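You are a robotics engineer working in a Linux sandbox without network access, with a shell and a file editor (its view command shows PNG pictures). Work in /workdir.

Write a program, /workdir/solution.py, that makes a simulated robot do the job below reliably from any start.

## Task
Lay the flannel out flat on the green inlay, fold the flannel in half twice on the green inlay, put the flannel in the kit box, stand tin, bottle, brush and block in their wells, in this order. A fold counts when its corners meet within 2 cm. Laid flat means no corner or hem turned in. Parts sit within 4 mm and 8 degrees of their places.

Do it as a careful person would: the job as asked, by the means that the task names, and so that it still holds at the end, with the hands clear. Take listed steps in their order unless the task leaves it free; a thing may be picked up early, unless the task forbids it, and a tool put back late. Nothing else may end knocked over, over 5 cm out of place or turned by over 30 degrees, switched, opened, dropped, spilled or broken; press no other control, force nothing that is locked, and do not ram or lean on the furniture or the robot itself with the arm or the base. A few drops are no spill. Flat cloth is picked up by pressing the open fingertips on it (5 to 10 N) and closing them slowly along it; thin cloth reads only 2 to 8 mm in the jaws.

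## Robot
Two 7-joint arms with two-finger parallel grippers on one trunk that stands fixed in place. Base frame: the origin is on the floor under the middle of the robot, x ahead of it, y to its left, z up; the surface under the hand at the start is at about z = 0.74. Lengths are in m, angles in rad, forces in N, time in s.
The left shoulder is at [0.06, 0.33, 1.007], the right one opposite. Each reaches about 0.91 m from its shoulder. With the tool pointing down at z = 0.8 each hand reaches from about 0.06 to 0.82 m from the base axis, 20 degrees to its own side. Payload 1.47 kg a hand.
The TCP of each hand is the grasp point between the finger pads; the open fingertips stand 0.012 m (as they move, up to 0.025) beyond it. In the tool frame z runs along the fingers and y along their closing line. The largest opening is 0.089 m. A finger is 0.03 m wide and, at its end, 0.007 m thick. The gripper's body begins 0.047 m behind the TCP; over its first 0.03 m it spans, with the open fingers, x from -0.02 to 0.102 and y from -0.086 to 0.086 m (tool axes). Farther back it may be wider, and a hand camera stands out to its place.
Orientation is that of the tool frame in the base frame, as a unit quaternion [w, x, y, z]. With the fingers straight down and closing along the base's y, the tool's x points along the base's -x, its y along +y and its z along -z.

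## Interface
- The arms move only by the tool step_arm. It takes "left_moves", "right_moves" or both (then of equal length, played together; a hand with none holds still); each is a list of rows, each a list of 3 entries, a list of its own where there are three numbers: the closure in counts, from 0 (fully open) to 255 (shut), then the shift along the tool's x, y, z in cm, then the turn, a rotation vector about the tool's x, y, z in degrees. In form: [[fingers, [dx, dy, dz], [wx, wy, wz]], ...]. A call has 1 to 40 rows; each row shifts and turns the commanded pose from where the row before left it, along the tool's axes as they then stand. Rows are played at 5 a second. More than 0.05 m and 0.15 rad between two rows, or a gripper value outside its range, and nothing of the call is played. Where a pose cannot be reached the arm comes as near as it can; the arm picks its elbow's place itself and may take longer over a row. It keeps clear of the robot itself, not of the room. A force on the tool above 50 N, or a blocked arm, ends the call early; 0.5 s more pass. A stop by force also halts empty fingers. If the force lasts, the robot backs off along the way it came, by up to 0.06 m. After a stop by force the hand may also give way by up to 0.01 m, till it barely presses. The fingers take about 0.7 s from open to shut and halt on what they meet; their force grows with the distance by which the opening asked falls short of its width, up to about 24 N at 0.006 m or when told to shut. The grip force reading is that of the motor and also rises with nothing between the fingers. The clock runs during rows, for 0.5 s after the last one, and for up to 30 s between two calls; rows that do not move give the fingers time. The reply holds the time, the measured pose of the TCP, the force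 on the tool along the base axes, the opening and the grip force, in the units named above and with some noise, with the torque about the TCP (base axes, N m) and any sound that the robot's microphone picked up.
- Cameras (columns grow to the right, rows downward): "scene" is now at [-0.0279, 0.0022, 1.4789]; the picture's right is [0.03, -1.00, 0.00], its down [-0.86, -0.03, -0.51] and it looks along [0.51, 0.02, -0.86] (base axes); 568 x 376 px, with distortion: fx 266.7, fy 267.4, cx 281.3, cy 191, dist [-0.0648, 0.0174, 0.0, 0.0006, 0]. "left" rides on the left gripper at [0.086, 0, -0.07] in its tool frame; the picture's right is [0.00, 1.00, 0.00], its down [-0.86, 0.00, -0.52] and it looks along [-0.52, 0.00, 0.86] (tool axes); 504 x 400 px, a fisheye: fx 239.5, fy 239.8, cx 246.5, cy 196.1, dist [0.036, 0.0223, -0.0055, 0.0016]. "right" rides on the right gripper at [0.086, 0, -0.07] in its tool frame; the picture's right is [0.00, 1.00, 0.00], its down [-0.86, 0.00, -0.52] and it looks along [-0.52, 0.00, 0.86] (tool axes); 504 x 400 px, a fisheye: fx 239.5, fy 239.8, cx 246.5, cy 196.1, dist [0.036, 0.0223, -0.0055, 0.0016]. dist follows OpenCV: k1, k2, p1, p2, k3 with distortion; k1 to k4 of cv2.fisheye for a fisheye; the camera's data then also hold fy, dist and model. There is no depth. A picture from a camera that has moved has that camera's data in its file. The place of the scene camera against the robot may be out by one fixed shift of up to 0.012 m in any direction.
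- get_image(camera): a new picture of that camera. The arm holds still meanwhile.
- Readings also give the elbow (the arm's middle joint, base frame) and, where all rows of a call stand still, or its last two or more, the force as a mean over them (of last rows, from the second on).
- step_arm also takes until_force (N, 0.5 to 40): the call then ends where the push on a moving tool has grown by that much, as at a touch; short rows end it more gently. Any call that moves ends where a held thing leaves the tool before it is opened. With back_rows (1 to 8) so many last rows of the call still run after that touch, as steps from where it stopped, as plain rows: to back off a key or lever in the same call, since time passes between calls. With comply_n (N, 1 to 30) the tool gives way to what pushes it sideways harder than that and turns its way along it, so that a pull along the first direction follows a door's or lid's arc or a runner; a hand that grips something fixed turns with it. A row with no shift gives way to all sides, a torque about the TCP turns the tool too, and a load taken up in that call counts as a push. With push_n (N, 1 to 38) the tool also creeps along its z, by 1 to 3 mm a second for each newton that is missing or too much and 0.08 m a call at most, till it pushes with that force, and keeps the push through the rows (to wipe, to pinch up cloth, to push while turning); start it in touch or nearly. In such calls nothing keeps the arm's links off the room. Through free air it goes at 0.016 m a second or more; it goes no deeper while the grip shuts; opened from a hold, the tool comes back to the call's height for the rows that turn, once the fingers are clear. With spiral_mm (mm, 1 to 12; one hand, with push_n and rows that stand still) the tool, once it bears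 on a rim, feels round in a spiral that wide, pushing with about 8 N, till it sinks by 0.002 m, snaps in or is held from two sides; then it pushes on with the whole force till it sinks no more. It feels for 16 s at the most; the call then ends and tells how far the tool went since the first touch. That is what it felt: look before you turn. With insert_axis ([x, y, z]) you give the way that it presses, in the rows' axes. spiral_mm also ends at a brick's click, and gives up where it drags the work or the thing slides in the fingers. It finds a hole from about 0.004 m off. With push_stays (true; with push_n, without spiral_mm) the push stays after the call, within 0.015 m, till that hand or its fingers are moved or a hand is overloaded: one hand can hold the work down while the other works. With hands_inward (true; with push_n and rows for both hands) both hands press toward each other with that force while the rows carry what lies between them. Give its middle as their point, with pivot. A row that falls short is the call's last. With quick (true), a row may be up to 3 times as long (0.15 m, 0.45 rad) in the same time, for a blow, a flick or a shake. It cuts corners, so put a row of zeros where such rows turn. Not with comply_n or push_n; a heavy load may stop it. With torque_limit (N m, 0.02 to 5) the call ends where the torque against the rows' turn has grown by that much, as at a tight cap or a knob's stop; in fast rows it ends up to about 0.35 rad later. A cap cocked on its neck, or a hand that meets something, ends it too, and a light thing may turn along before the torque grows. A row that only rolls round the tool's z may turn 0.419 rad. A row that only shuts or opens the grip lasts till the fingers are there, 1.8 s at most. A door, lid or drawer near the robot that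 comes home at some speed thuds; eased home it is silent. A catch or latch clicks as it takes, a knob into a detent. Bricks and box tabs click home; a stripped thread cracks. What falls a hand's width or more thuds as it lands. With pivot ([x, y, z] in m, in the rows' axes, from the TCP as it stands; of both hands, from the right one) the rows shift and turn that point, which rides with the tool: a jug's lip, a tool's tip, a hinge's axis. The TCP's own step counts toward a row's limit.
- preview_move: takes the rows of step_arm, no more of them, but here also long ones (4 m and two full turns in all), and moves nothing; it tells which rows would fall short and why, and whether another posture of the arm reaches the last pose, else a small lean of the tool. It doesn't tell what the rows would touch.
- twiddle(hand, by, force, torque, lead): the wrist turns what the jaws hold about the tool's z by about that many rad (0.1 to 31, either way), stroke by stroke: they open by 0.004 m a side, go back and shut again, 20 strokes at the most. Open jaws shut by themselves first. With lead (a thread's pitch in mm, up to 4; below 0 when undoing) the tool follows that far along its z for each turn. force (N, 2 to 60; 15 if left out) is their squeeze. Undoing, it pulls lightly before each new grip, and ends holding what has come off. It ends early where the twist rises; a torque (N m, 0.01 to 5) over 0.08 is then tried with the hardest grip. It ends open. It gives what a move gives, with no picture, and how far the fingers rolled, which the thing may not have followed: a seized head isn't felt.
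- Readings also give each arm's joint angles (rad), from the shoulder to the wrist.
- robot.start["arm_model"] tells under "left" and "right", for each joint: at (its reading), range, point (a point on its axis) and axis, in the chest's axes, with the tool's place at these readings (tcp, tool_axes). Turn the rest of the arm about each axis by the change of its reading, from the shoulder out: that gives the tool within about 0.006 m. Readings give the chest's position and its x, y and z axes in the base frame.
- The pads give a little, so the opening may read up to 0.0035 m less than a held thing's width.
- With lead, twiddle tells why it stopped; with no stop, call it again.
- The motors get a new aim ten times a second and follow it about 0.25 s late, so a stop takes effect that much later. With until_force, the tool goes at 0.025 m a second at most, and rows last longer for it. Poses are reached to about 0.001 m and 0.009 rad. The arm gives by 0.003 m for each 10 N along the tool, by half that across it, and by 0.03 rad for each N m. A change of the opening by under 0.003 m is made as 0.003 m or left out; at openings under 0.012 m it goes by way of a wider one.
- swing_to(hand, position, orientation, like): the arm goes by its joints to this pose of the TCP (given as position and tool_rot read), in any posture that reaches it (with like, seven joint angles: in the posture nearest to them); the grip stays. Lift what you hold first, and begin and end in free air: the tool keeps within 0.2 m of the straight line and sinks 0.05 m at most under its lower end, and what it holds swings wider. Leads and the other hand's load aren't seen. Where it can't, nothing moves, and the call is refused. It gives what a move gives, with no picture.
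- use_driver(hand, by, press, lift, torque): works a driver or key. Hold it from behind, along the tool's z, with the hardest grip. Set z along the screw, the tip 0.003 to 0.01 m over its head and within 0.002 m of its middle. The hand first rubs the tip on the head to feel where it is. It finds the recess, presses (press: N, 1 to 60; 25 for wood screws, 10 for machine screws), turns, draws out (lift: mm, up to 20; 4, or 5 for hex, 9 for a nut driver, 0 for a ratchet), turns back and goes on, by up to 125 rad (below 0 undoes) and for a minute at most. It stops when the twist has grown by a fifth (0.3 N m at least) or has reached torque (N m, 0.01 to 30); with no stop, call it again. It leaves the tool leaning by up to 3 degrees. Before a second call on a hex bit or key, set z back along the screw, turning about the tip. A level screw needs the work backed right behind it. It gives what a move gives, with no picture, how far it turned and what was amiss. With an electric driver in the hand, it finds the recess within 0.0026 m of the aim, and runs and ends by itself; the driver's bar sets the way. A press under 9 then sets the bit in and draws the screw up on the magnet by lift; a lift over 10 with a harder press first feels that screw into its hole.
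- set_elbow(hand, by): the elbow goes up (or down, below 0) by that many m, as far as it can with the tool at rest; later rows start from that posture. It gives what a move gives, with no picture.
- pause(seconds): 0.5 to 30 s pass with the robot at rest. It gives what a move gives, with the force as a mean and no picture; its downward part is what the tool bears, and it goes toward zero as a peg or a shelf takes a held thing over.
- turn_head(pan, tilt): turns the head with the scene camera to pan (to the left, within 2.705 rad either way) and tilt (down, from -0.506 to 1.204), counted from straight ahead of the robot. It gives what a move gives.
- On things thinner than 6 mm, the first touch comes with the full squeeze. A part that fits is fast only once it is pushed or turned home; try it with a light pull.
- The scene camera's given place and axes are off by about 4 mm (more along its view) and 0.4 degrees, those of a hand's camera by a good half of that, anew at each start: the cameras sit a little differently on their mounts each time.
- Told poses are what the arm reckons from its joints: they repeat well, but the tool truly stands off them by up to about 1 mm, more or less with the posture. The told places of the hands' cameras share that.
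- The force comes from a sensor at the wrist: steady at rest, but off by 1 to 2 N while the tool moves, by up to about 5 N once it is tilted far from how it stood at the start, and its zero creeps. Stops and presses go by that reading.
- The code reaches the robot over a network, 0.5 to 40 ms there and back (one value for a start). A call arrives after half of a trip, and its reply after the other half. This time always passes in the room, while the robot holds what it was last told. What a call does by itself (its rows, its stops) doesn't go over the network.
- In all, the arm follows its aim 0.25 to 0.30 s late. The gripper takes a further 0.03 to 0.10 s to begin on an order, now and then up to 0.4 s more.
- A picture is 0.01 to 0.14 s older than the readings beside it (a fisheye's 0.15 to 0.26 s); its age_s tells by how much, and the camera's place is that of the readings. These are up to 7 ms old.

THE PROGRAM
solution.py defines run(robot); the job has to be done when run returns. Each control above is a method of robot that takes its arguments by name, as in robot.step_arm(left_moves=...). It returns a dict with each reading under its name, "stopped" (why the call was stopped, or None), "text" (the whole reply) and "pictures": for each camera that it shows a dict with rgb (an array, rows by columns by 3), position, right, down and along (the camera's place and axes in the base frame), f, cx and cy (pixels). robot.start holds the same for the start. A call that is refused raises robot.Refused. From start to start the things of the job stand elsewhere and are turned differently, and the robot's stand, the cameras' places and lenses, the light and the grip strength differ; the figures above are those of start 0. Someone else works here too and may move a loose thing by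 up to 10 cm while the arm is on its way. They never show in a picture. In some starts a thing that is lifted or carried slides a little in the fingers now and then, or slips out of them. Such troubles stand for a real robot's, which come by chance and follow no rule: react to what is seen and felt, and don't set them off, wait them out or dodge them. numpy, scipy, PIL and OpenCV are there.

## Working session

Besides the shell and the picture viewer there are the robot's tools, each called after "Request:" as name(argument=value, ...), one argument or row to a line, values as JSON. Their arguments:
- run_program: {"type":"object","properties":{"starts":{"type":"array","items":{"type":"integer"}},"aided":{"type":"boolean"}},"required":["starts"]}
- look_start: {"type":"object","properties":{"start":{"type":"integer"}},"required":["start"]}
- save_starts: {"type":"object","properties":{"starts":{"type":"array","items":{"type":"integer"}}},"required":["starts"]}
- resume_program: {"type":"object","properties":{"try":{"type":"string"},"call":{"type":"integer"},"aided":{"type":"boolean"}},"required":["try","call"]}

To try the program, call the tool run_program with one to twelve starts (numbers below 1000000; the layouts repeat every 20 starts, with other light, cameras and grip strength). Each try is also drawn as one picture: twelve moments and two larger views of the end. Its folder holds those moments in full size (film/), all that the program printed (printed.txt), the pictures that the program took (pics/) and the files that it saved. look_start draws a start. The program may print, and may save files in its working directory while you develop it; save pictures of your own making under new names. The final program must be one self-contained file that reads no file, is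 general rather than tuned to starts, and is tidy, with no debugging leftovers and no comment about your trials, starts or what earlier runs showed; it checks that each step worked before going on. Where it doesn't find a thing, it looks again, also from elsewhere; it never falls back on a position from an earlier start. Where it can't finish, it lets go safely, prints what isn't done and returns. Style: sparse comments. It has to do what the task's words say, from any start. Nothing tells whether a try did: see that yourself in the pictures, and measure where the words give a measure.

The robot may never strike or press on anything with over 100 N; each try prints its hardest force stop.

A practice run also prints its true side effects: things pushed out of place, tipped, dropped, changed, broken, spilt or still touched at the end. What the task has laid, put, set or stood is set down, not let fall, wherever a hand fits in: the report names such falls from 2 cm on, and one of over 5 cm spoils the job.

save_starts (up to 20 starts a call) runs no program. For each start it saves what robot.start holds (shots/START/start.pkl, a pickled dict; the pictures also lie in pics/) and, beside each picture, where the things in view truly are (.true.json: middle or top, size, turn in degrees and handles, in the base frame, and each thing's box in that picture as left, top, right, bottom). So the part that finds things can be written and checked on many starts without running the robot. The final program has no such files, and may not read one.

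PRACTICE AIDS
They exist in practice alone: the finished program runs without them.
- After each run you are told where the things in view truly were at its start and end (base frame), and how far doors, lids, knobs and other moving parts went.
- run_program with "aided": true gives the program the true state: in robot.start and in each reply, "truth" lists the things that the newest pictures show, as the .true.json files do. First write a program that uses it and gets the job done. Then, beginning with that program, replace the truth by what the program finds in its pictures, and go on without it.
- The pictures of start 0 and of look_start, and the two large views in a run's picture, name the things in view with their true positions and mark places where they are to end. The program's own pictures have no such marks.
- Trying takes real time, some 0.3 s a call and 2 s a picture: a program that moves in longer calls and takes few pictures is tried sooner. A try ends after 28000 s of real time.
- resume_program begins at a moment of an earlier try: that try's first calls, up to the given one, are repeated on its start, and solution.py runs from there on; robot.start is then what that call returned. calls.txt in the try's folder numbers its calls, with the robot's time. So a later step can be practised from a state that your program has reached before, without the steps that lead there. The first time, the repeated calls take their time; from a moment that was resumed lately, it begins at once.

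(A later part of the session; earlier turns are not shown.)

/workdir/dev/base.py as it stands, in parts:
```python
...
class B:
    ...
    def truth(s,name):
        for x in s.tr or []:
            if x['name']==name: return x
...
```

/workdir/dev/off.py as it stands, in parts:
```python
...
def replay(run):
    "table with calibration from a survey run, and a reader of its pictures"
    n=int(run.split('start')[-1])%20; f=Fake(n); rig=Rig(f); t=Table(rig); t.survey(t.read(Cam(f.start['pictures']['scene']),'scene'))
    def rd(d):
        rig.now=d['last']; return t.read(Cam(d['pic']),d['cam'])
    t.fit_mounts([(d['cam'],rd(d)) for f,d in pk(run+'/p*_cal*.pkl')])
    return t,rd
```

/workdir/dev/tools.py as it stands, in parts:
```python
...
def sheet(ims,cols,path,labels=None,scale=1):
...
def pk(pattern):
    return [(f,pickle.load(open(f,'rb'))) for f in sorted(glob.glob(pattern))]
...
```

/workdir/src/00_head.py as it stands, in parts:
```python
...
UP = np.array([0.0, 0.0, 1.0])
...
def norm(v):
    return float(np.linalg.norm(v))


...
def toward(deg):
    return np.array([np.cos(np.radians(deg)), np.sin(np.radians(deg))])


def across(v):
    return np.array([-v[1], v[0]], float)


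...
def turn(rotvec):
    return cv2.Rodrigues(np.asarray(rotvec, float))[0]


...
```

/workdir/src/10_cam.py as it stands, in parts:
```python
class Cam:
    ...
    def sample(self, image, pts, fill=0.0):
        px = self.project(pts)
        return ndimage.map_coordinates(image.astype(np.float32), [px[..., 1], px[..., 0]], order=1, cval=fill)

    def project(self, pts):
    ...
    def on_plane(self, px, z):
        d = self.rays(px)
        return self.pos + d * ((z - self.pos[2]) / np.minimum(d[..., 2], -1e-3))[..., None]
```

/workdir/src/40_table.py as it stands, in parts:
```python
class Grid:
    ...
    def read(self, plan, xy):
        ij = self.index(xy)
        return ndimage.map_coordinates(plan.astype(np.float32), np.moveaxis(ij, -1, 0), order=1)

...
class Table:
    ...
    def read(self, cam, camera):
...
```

```bash
cd /workdir; python3 - <<'E'
exec(open('/workdir/dev/off.py').read())
ims=[];lb=[]
for n in (0,1,2,4):
    L=pk('/workdir/runs/020_start%d/p*_wide.pkl'%n)+pk('/workdir/runs/020_start%d/p*_box.pkl'%n)[:1]+pk('/workdir/runs/020_start%d/p*_items.pkl'%n)[:1]
    for f,d in L: ims.append(d['pic']['rgb'][...,::-1]); lb.append(f.split('start')[1])
sheet(ims,3,'/tmp/a.png',lb)
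import pprint
pprint.pprint(truth(2),width=220,compact=True,sort_dicts=False)
E
```

```text
{'flannel': {'name': 'flannel',
             'centre': [0.479, -0.01, 0.754],
             'corners': [[0.322, -0.023, 0.749], [0.353, -0.102, 0.741], [0.598, -0.061, 0.762], [0.618, -0.016, 0.742]],
             'top_z': 0.779,
             'own_corners': [[0.618, -0.016, 0.742], [0.493, -0.021, 0.741], [0.353, -0.102, 0.741], [0.458, 0.07, 0.741]],
             'lies_open': 0.28,
             'box': [255, 158, 309, 232]},
 'green inlay': {'name': 'green inlay', 'top': [0.52, 0.05, 0.74], 'size': [0.5, 0.48], 'yaw': -90.0},
 'kit box top': {'name': 'kit box', 'top': [0.391, -0.314, 0.746], 'size': [0.2, 0.194], 'yaw': -89.0},
 'kit box': {'name': 'kit box', 'centre': [0.424, -0.314, 0.755], 'size': [0.212, 0.272, 0.03], 'yaw': -89.0, 'tilt': 0, 'foot_top_z': [0.74, 0.77], 'box': [332, 162, 418, 241]},
 'polish tin': {'name': 'polish tin', 'centre': [0.621, -0.355, 0.763], 'size': [0.045, 0.045, 0.034], 'yaw': -112.0, 'tilt': 0, 'foot_top_z': [0.746, 0.78], 'box': [364, 144, 378, 158]},
 'cleaner bottle': {'name': 'cleaner bottle', 'centre': [0.616, -0.471, 0.751], 'size': [0.022, 0.022, 0.072], 'yaw': -3.0, 'tilt': 90, 'foot_top_z': [0.736, 0.766], 'box': [390, 151, 411, 157]},
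 'round brush': {'name': 'round brush', 'centre': [0.646, -0.253, 0.773], 'size': [0.034, 0.034, 0.054], 'yaw': -109.0, 'tilt': 0, 'foot_top_z': [0.746, 0.8], 'box': [336, 138, 348, 153]},
 'buffing block': {'name': 'buffing block', 'centre': [0.586, -0.203, 0.767], 'size': [0.025, 0.025, 0.06], 'yaw': 92.0, 'tilt': 55, 'foot_top_z': [0.739, 0.794], 'box': [326, 154, 337, 165]},
 'small goods board': {'name': 'small goods board', 'centre': [0.64, -0.31, 0.743], 'size': [0.25, 0.064, 0.006], 'yaw': -90.0, 'tilt': 0, 'foot_top_z': [0.74, 0.746], 'box': [322, 143, 391, 159]}}
```

View /tmp/a.png

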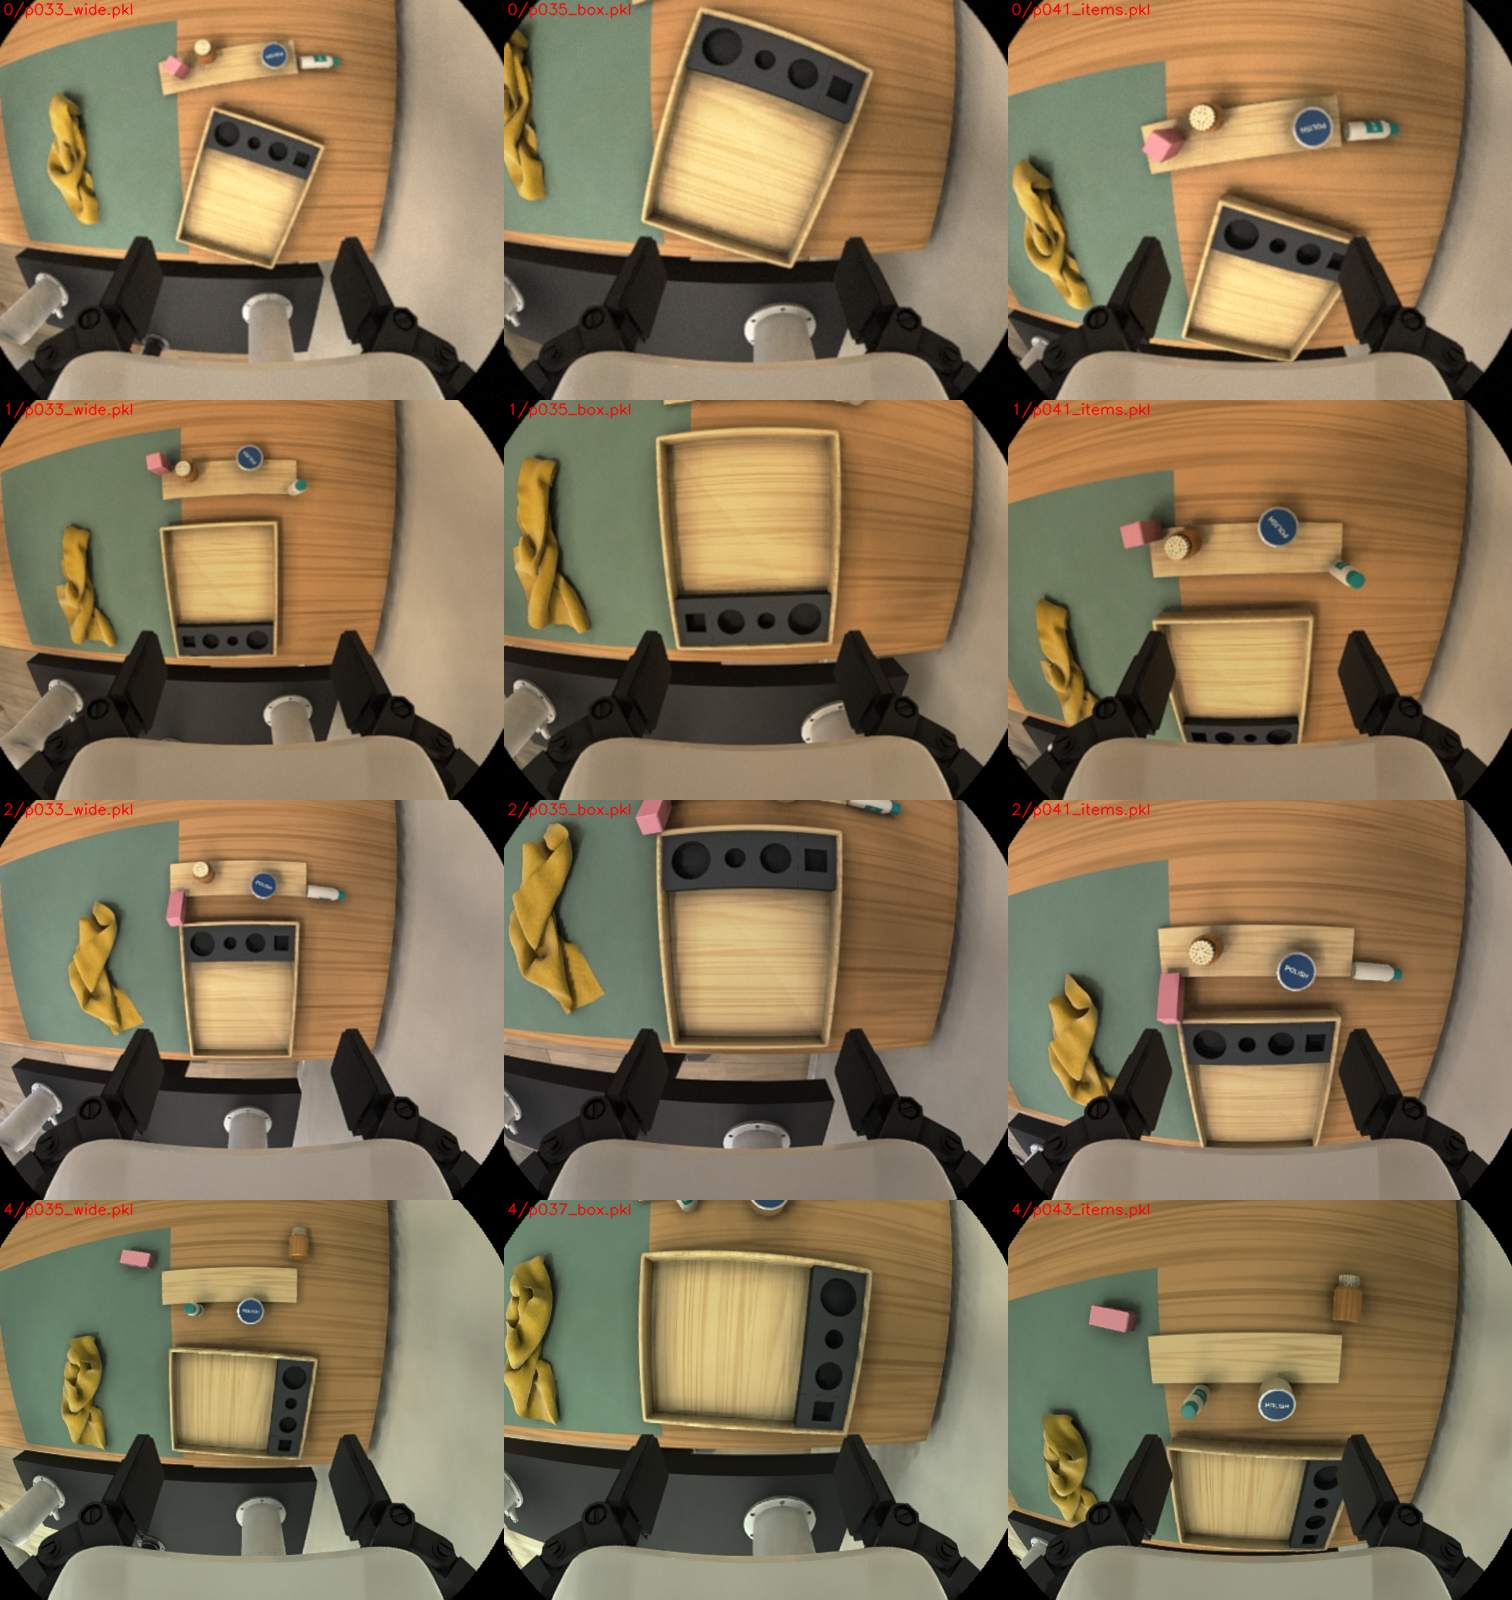

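```bash
cd /workdir; cat > /tmp/b.py <<'E'
exec(open('/workdir/dev/off.py').read())
import pickle
D={}
for n in range(10):
    t,rd=replay('/workdir/runs/020_start%d'%n)
    cams=[(f.split('_')[-1][:-4],rd(d),d['truth']) for tag in('wide','box','items') for f,d in pk('/workdir/runs/020_start%d/p*_%s.pkl'%(n,tag))]
    tr=truth(n); c=np.array(tr['kit box']['centre'][:2]); k=np.array(tr['kit box top']['top'][:2]); yaw=tr['kit box']['yaw']
    u=toward(yaw); v=across(u)
    if v@(c-k)<0: u,v=-u,-v
    D[n]=(cams,c,u,v)
    print(n,yaw,c,np.round((c-k)@np.array([u,v]).T,4),len(cams))
ims=[]
U,V=np.meshgrid(np.arange(-0.115,0.115,0.0003),np.arange(0.145,0.05,-0.0003))
for z in (0.750,0.760,0.764,0.768):
  for n in (2,4):
    cams,c,u,v=D[n]; P=np.dstack([c+U[...,None]*u+V[...,None]*v,U*0+z]); acc=0
    for tag,cam,_ in cams:
        if tag=='box':
            px=cam.project(P).astype(np.float32); acc=acc+cv2.remap(cam.rgb,px[...,0],px[...,1],cv2.INTER_CUBIC).astype(float)/3
    im=(255*(np.clip(acc,0,255)/255)**0.6).astype(np.uint8)[...,::-1].copy()
    for x in np.arange(-0.11,0.115,0.01): cv2.line(im,(int((x+0.115)/0.0003),0),(int((x+0.115)/0.0003),8 if abs(x)>1e-4 else 20),(0,0,255),1)
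    for y in np.arange(0.05,0.145,0.01): cv2.line(im,(0,int((0.145-y)/0.0003)),(8,int((0.145-y)/0.0003)),(0,0,255),1)
    ims.append(im)
sheet(ims,2,'/tmp/a.png')
E
python3 /tmp/b.py
```

```text
0 -109.0 [ 0.374 -0.276] [0.0003 0.0329] 8
1 92.0 [ 0.386 -0.175] [0.0002 0.033 ] 8
2 -89.0 [ 0.424 -0.314] [0.0006 0.033 ] 8
3 -25.0 [ 0.38  -0.304] [0.     0.0331] 8
4 176.0 [ 0.361 -0.28 ] [-0.0003  0.0331] 8
5 -89.0 [ 0.469 -0.371] [-0.0004  0.033 ] 8
6 5.0 [ 0.54  -0.176] [-0.0001  0.0331] 8
7 175.0 [ 0.4   -0.179] [-0.0009  0.033 ] 8
8 -177.0 [ 0.425 -0.179] [-0.0003  0.0331] 8
9 -167.0 [ 0.449 -0.158] [0.0004 0.0328] 8
```

View /tmp/a.png

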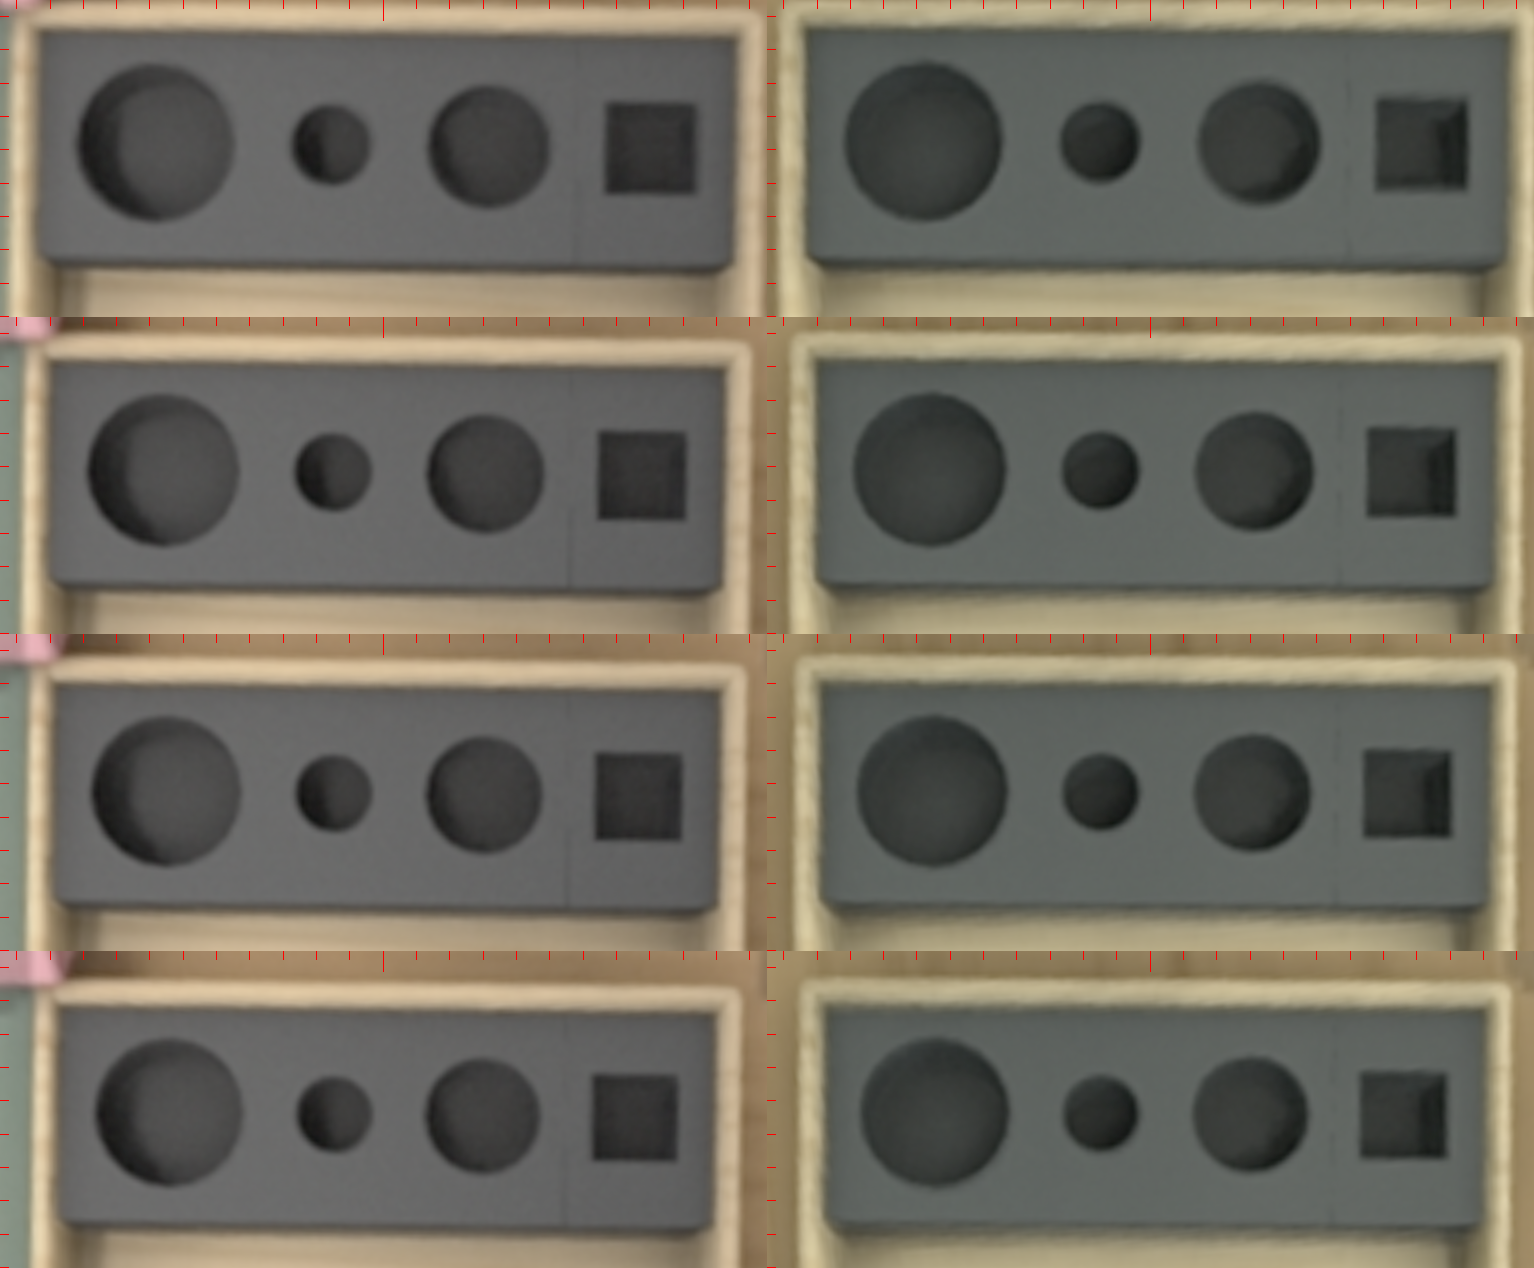

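```bash
cd /workdir; cat > /tmp/b2.py <<'E'
exec(open('/workdir/dev/off.py').read())
np.set_printoptions(precision=1,suppress=True,linewidth=200)
def rim(i,r,n=48):
    a=np.arange(n)*2*np.pi/n; d=np.stack([np.cos(a),np.sin(a)],-1)
    if i<3: return d*r,d
    s=np.linspace(-0.7,0.7,n//4)*r; P=[];N=[]
    for k in range(4):
        e=toward(90*k); P.append(e*r+s[:,None]*across(e)); N.append(np.tile(e,(len(s),1)))
    return np.vstack(P),np.vstack(N)
for n in range(10):
    t,rd=replay('/workdir/runs/020_start%d'%n)
    cams=[rd(d) for tag in('box','items') for f,d in pk('/workdir/runs/020_start%d/p*_%s.pkl'%(n,tag))]
    tr=truth(n); c=np.array(tr['kit box']['centre'][:2]); k=np.array(tr['kit box top']['top'][:2]); yaw=tr['kit box']['yaw']
    u=toward(yaw); v=across(u)
    if v@(c-k)<0: u,v=-u,-v
    x=np.array([0,0.101,0,0.762,-0.0665,-0.015,0.030,0.078,0.0233,0.0118,0.0177,0.0133])
    def pts(x,i,off):
        P,N=rim(i,x[8+i]); P=P+[x[4+i],0]; Q=P[:,None]+off[:,None]*N[:,None]; Q=Q@turn(UP*x[2])[:2,:2].T+[x[0],x[1]]
        return np.concatenate([c+Q[...,:1]*u+Q[...,1:]*v,np.full(Q.shape[:2]+(1,),x[3])],-1)
    for it in range(3):
        off=np.arange(-0.003,0.00301,0.00025); obs=[]
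        for cam in cams:
            lin=((cam.rgb/255.)**2.2).mean(-1)
            for i in range(4):
                L=pts(x,i,off); pr=cam.sample(lin,L); ok=(cam.sample(cam.hidden,L,1).max(1)==0)
                lo,hi=pr[:,:4].mean(1),pr[:,-4:].mean(1); ok&=(hi>1.4*lo)&(hi<8*lo)
                sh=np.clip((pr-lo[:,None])/(hi-lo+1e-9)[:,None],0,1); e=off[-1]-0.00025*(sh.sum(1)-0.5)
                Q=L[:,12]+(L[:,13]-L[:,12])/0.00025*e[:,None]
                if ok.sum()>20: obs.append((cam,i,cam.project(Q[ok])))
        def res(y):
            y=x+y*1e-3; out=[[1e3*y[0]]]
            for cam,i,px in obs:
                Q=cam.on_plane(px,y[3])[:,:2]-c; Q=np.stack([Q@u,Q@v],-1)-y[:2]; Q=Q@turn(UP*y[2])[:2,:2]-[y[4+i],0]
                out.append(((np.linalg.norm(Q,axis=1) if i<3 else np.abs(Q).max(1))-y[8+i])*1e3)
            return np.concatenate(out)
        f=optimize.least_squares(res,np.zeros(12),loss='soft_l1',f_scale=0.3); x=x+f.x*1e-3
    print(n,len(obs),x[1:4]*1e3,x[4:8]*1e3,np.diff(x[4:8])*1e3,2e3*x[8:],round(np.std(f.fun),2))
E
python3 /tmp/b2.py
```

```text
0 11 [ 97.7   9.2 766.4] [-67.7 -18.5  27.   73. ] [49.2 45.4 46.1] [45.1 24.3 35.5 26.7] 0.25
1 6 [ 97.6   3.3 767.9] [-67.   30.   35.   74.3] [97.   5.  39.3] [45.1 23.5 35.2 26.7] 0.36
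2 5 [ 95.9 -37.8 761.9] [-65.7 -98.7  29.2  74.8] [-32.9 127.9  45.6] [45.9 21.9 36.1 29.6] 0.24
3 4 [ 98.2   1.9 766.6] [-65.5  20.6  28.6  86.4] [86.1  8.  57.9] [45.1 18.9 35.8 26.7] 0.35
4 5 [ 96.6  -6.1 765.4] [-64.2  22.2  30.8  76.9] [86.4  8.6 46.1] [46.1 30.1 35.5 25.9] 0.41
5 9 [ 96.   -8.5 768.2] [-65.1  36.7  29.4  74.7] [101.8  -7.3  45.3] [45.2 14.3 35.8 26.7] 0.39
6 1 [  42.8    1.7 1042.2] [-18.9 -17.6  28.1 187.6] [  1.3  45.7 159.6] [45.4 25.1 35.5 -0. ] 0.0
7 8 [ 96.6  12.3 768.4] [-67.  -17.7  27.7  68.4] [49.3 45.4 40.7] [45.2 23.5 35.6 26.6] 0.35
8 9 [ 96.3  -4.1 767. ] [-64.8 -16.4  29.4  74.4] [48.5 45.7 45. ] [45.2 23.8 34.9 24.2] 0.26
9 7 [ 96.7  -7.2 767.4] [-66.3  38.9  28.1  80.6] [105.2 -10.8  52.4] [45.6 22.1 35.7 27.2] 0.42
```

```bash
cd /workdir; sed -i 's/x=np.array(\[0,0.101,0,0.762,-0.0665,-0.015,0.030,0.078,0.0233,0.0118,0.0177,0.0133\])/x=np.array([0,0.097,0,0.767,-0.0655,-0.0165,0.029,0.0745,0.0228,0.0118,0.0177,0.0133])/; s/(hi>1.4\*lo)&(hi<8\*lo)/(hi>1.4*lo)\&(hi<0.15)/; s/for it in range(3)/for it in range(5)/' /tmp/b2.py; python3 /tmp/b2.py
```

```text
0 26 [ 97.7   9.3 766.2] [-67.9 -17.9  27.   73.1] [49.9 44.9 46.1] [45.5 23.7 35.7 26.8] 0.22
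1 20 [ 97.5  -1.  768.2] [-67.  -17.   28.1  74.1] [50.  45.1 46. ] [45.6 23.8 35.7 27. ] 0.39
2 28 [ 96.5 -12.4 765.5] [-65.5 -15.6  29.4  75.5] [50.  44.9 46.1] [45.5 23.6 35.6 27. ] 0.47
3 28 [ 98.2   2.2 766. ] [-66.1 -16.3  28.7  74.7] [49.9 44.9 46.1] [45.5 23.6 35.6 26.8] 0.34
4 23 [ 96.7  -5.6 766.1] [-64.8 -14.6  30.6  76.6] [50.1 45.2 46. ] [45.6 23.8 35.7 27. ] 0.51
5 26 [ 95.9  -8.9 767.9] [-65.6 -15.6  29.5  75.8] [50.  45.1 46.3] [45.5 23.7 35.8 26.8] 0.5
6 26 [ 96.    6.1 767.6] [-66.1 -16.2  28.7  74.6] [49.9 44.9 46. ] [45.4 23.7 35.6 26.8] 0.37
7 27 [ 97.2  10.  767.6] [-66.9 -17.1  27.8  73.7] [49.8 44.9 45.9] [45.3 23.6 35.6 26.8] 0.33
8 22 [ 96.4  -6.5 766.7] [-64.7 -14.9  30.   75.9] [49.8 44.9 45.9] [45.3 23.7 35.6 26.8] 0.37
9 27 [ 96.8  -3.9 767.5] [-66.4 -16.5  28.5  74.4] [49.9 45.  46. ] [45.4 23.6 35.5 26.7] 0.41
```

```bash
cd /workdir
cat > /tmp/i.py <<'E'
exec(open('/workdir/dev/off.py').read())
ims=[];lb=[]
for n in range(10):
    t,rd=replay('/workdir/runs/020_start%d'%n); tr=truth(n)
    cams=[rd(d) for f,d in pk('/workdir/runs/020_start%d/p*_items.pkl'%n)]
    for name in ('polish tin','cleaner bottle','round brush','buffing block'):
        x=tr[name]
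        for cam in (cams[0],cams[-1]):
            p=cam.project(x['centre']); ims.append(cv2.resize(cv2.getRectSubPix(cam.rgb,(76,76),tuple(map(float,p)))[...,::-1],None,fx=2.5,fy=2.5,interpolation=cv2.INTER_CUBIC)); lb.append('%d t%d'%(n,x['tilt']))
sheet(ims,8,'/tmp/a.png',lb)
for n in range(20):
    tr=truth(n); G=np.array(tr['green inlay']['top'][:2]); print(n,G,*['%s %s t%d y%d'%(k.split()[-1],tr[k]['centre'],tr[k]['tilt'],tr[k]['yaw']) for k in ('polish tin','cleaner bottle','round brush','buffing block')])
E
python3 /tmp/i.py
```

```text
0 [0.47 0.1 ] tin [0.623, -0.325, 0.763] t0 y105 bottle [0.623, -0.41, 0.751] t90 y-173 brush [0.633, -0.209, 0.773] t0 y112 block [0.606, -0.16, 0.776] t0 y-126
1 [0.47 0.15] tin [0.634, -0.228, 0.763] t0 y42 bottle [0.584, -0.308, 0.782] t0 y58 brush [0.615, -0.119, 0.773] t0 y-27 block [0.632, -0.071, 0.776] t0 y8
2 [0.52 0.05] tin [0.621, -0.355, 0.763] t0 y-112 bottle [0.616, -0.471, 0.751] t90 y-3 brush [0.646, -0.253, 0.773] t0 y-109 block [0.586, -0.203, 0.767] t55 y92
3 [0.47 0.15] tin [0.608, -0.277, 0.763] t0 y-91 bottle [0.577, -0.347, 0.782] t0 y173 brush [0.608, -0.205, 0.773] t0 y-91 block [0.597, -0.08, 0.77] t0 y-178
4 [0.47 0.1 ] tin [0.542, -0.3, 0.76] t10 y-94 bottle [0.544, -0.203, 0.776] t0 y0 brush [0.667, -0.386, 0.757] t90 y-93 block [0.65, -0.088, 0.752] t90 y164
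5 [0.57 0.05] tin [0.704, -0.337, 0.763] t0 y31 bottle [0.629, -0.424, 0.766] t60 y43 brush [0.716, -0.267, 0.773] t0 y93 block [0.612, -0.218, 0.752] t90 y-102
6 [0.62 0.2 ] tin [0.721, -0.193, 0.763] t0 y-84 bottle [0.751, -0.273, 0.782] t0 y-163 brush [0.74, -0.13, 0.773] t0 y84 block [0.731, -0.077, 0.776] t0 y-7
7 [0.47 0.15] tin [0.594, -0.255, 0.763] t0 y-42 bottle [0.598, -0.379, 0.751] t90 y-172 brush [0.594, -0.171, 0.773] t0 y-83 block [0.576, -0.051, 0.752] t90 y109
8 [0.52 0.2 ] tin [0.626, -0.235, 0.763] t0 y130 bottle [0.721, -0.258, 0.751] t90 y-88 brush [0.633, -0.134, 0.773] t0 y-20 block [0.63, -0.048, 0.776] t0 y11
9 [0.52 0.2 ] tin [0.657, -0.292, 0.762] t15 y2 bottle [0.714, -0.059, 0.751] t90 y91 brush [0.669, -0.108, 0.773] t0 y-78 block [0.64, -0.06, 0.776] t0 y-90
10 [0.52 0.15] tin [0.683, -0.258, 0.761] t12 y31 bottle [0.578, -0.162, 0.767] t60 y-46 brush [0.651, -0.161, 0.773] t0 y-169 block [0.587, -0.048, 0.752] t90 y43
11 [0.47 0.15] tin [0.576, -0.28, 0.763] t0 y9 bottle [0.656, -0.347, 0.751] t90 y-87 brush [0.597, -0.185, 0.773] t0 y-55 block [0.577, -0.129, 0.776] t0 y-87
12 [0.47 0.15] tin [0.566, -0.096, 0.763] t0 y-178 bottle [0.658, -0.305, 0.751] t90 y-89 brush [0.64, -0.157, 0.77] t12 y175 block [0.519, -0.16, 0.752] t90 y164
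13 [0.47 0.2 ] tin [0.637, -0.204, 0.763] t0 y172 bottle [0.631, -0.034, 0.782] t0 y-97 brush [0.6, -0.102, 0.773] t0 y-19 block [0.556, -0.313, 0.752] t90 y156
14 [0.52 0.2 ] tin [0.689, -0.223, 0.761] t12 y162 bottle [0.636, -0.279, 0.782] t0 y87 brush [0.693, -0.114, 0.77] t15 y77 block [0.616, -0.092, 0.776] t0 y37
15 [0.52 0.1 ] tin [0.642, -0.278, 0.763] t0 y-93 bottle [0.646, -0.397, 0.776] t0 y82 brush [0.645, -0.206, 0.773] t0 y-93 block [0.675, -0.127, 0.776] t0 y-138
16 [0.57 0.15] tin [0.676, -0.28, 0.763] t0 y-107 bottle [0.678, -0.333, 0.782] t0 y-92 brush [0.683, -0.197, 0.773] t0 y-92 block [0.788, -0.12, 0.752] t90 y-87
17 [0.47 0.15] tin [0.623, -0.252, 0.763] t0 y-78 bottle [0.567, -0.35, 0.776] t0 y133 brush [0.671, -0.147, 0.757] t90 y103 block [0.594, -0.119, 0.776] t0 y-78
18 [0.47 0.15] tin [0.59, -0.246, 0.763] t0 y-90 bottle [0.613, -0.379, 0.751] t90 y0 brush [0.604, -0.171, 0.773] t0 y-18 block [0.59, -0.11, 0.776] t0 y-90
19 [0.52 0.15] tin [0.64, -0.246, 0.763] t0 y-90 bottle [0.708, -0.315, 0.751] t90 y-90 brush [0.63, -0.172, 0.773] t0 y149 block [0.729, -0.226, 0.752] t90 y-113
```

View /tmp/a.png

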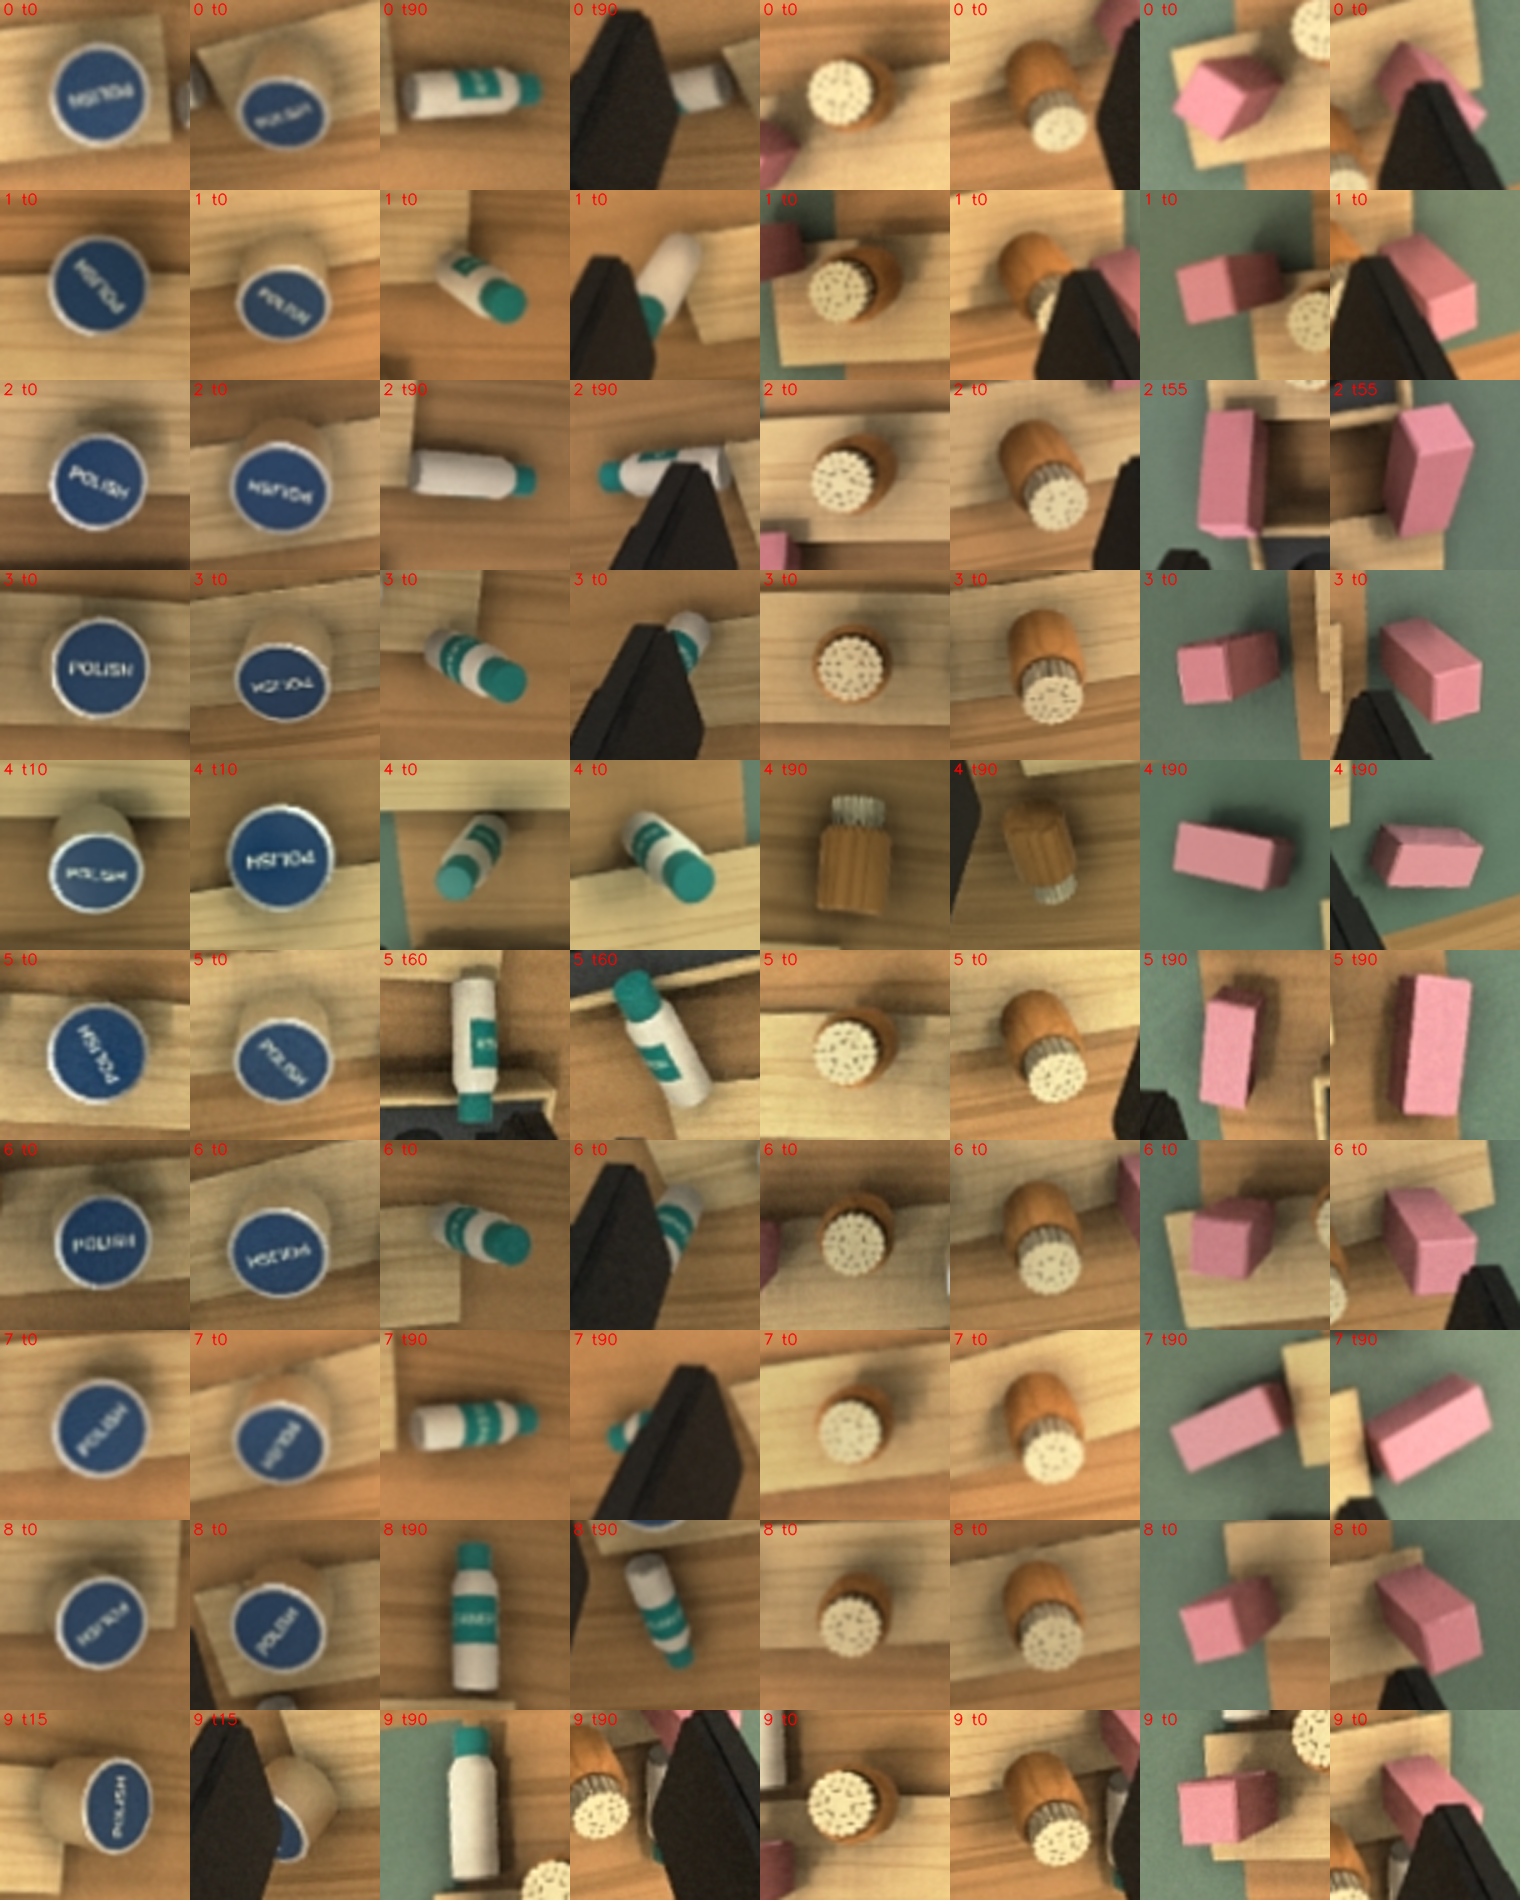

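```bash
cd /workdir; cat > /tmp/i2.py <<'E'
exec(open('/workdir/dev/off.py').read())
import pickle
DATA={}
for n in range(10):
    t,rd=replay('/workdir/runs/020_start%d'%n)
    DATA[n]=[rd(d) for f,d in pk('/workdir/runs/020_start%d/p*_items.pkl'%n)]
ims=[];lb=[]
import matplotlib
E
python3 -c "import matplotlib; print(matplotlib.__version__)"; cat > /tmp/i2.py <<'E'
exec(open('/workdir/dev/off.py').read())
ims=[];lb=[]
for n in (0,3,4,6,7,9):
    t,rd=replay('/workdir/runs/020_start%d'%n); tr=truth(n)
    cams=[rd(d) for f,d in pk('/workdir/runs/020_start%d/p*_items.pkl'%n)]
    x=tr['round brush']
    for cam in (cams[1],cams[-1]):
        p=tuple(map(float,cam.project(x['centre']))); cut=lambda a: cv2.resize(cv2.getRectSubPix(a,(100,100),p),None,fx=2.4,fy=2.4,interpolation=cv2.INTER_NEAREST)
        col=lambda a,lo,hi: cv2.applyColorMap(np.clip((cut(a.astype(np.float32))-lo)/(hi-lo)*255,0,255).astype(np.uint8),cv2.COLORMAP_TURBO)
        ims+=[cut(cam.rgb)[...,::-1],col(cam.red,0.1,0.8),col(cam.blue,-0.9,0.2)]; lb+=[n,'red .1-.8','blue -.9-.2']
sheet(ims,6,'/tmp/a.png',lb)
E
python3 /tmp/i2.py
```

```text
Traceback (most recent call last):
  File "<string>", line 1, in <module>
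    import matplotlib; print(matplotlib.__version__)
    ^^^^^^^^^^^^^^^^^
ModuleNotFoundError: No module named 'matplotlib'
```

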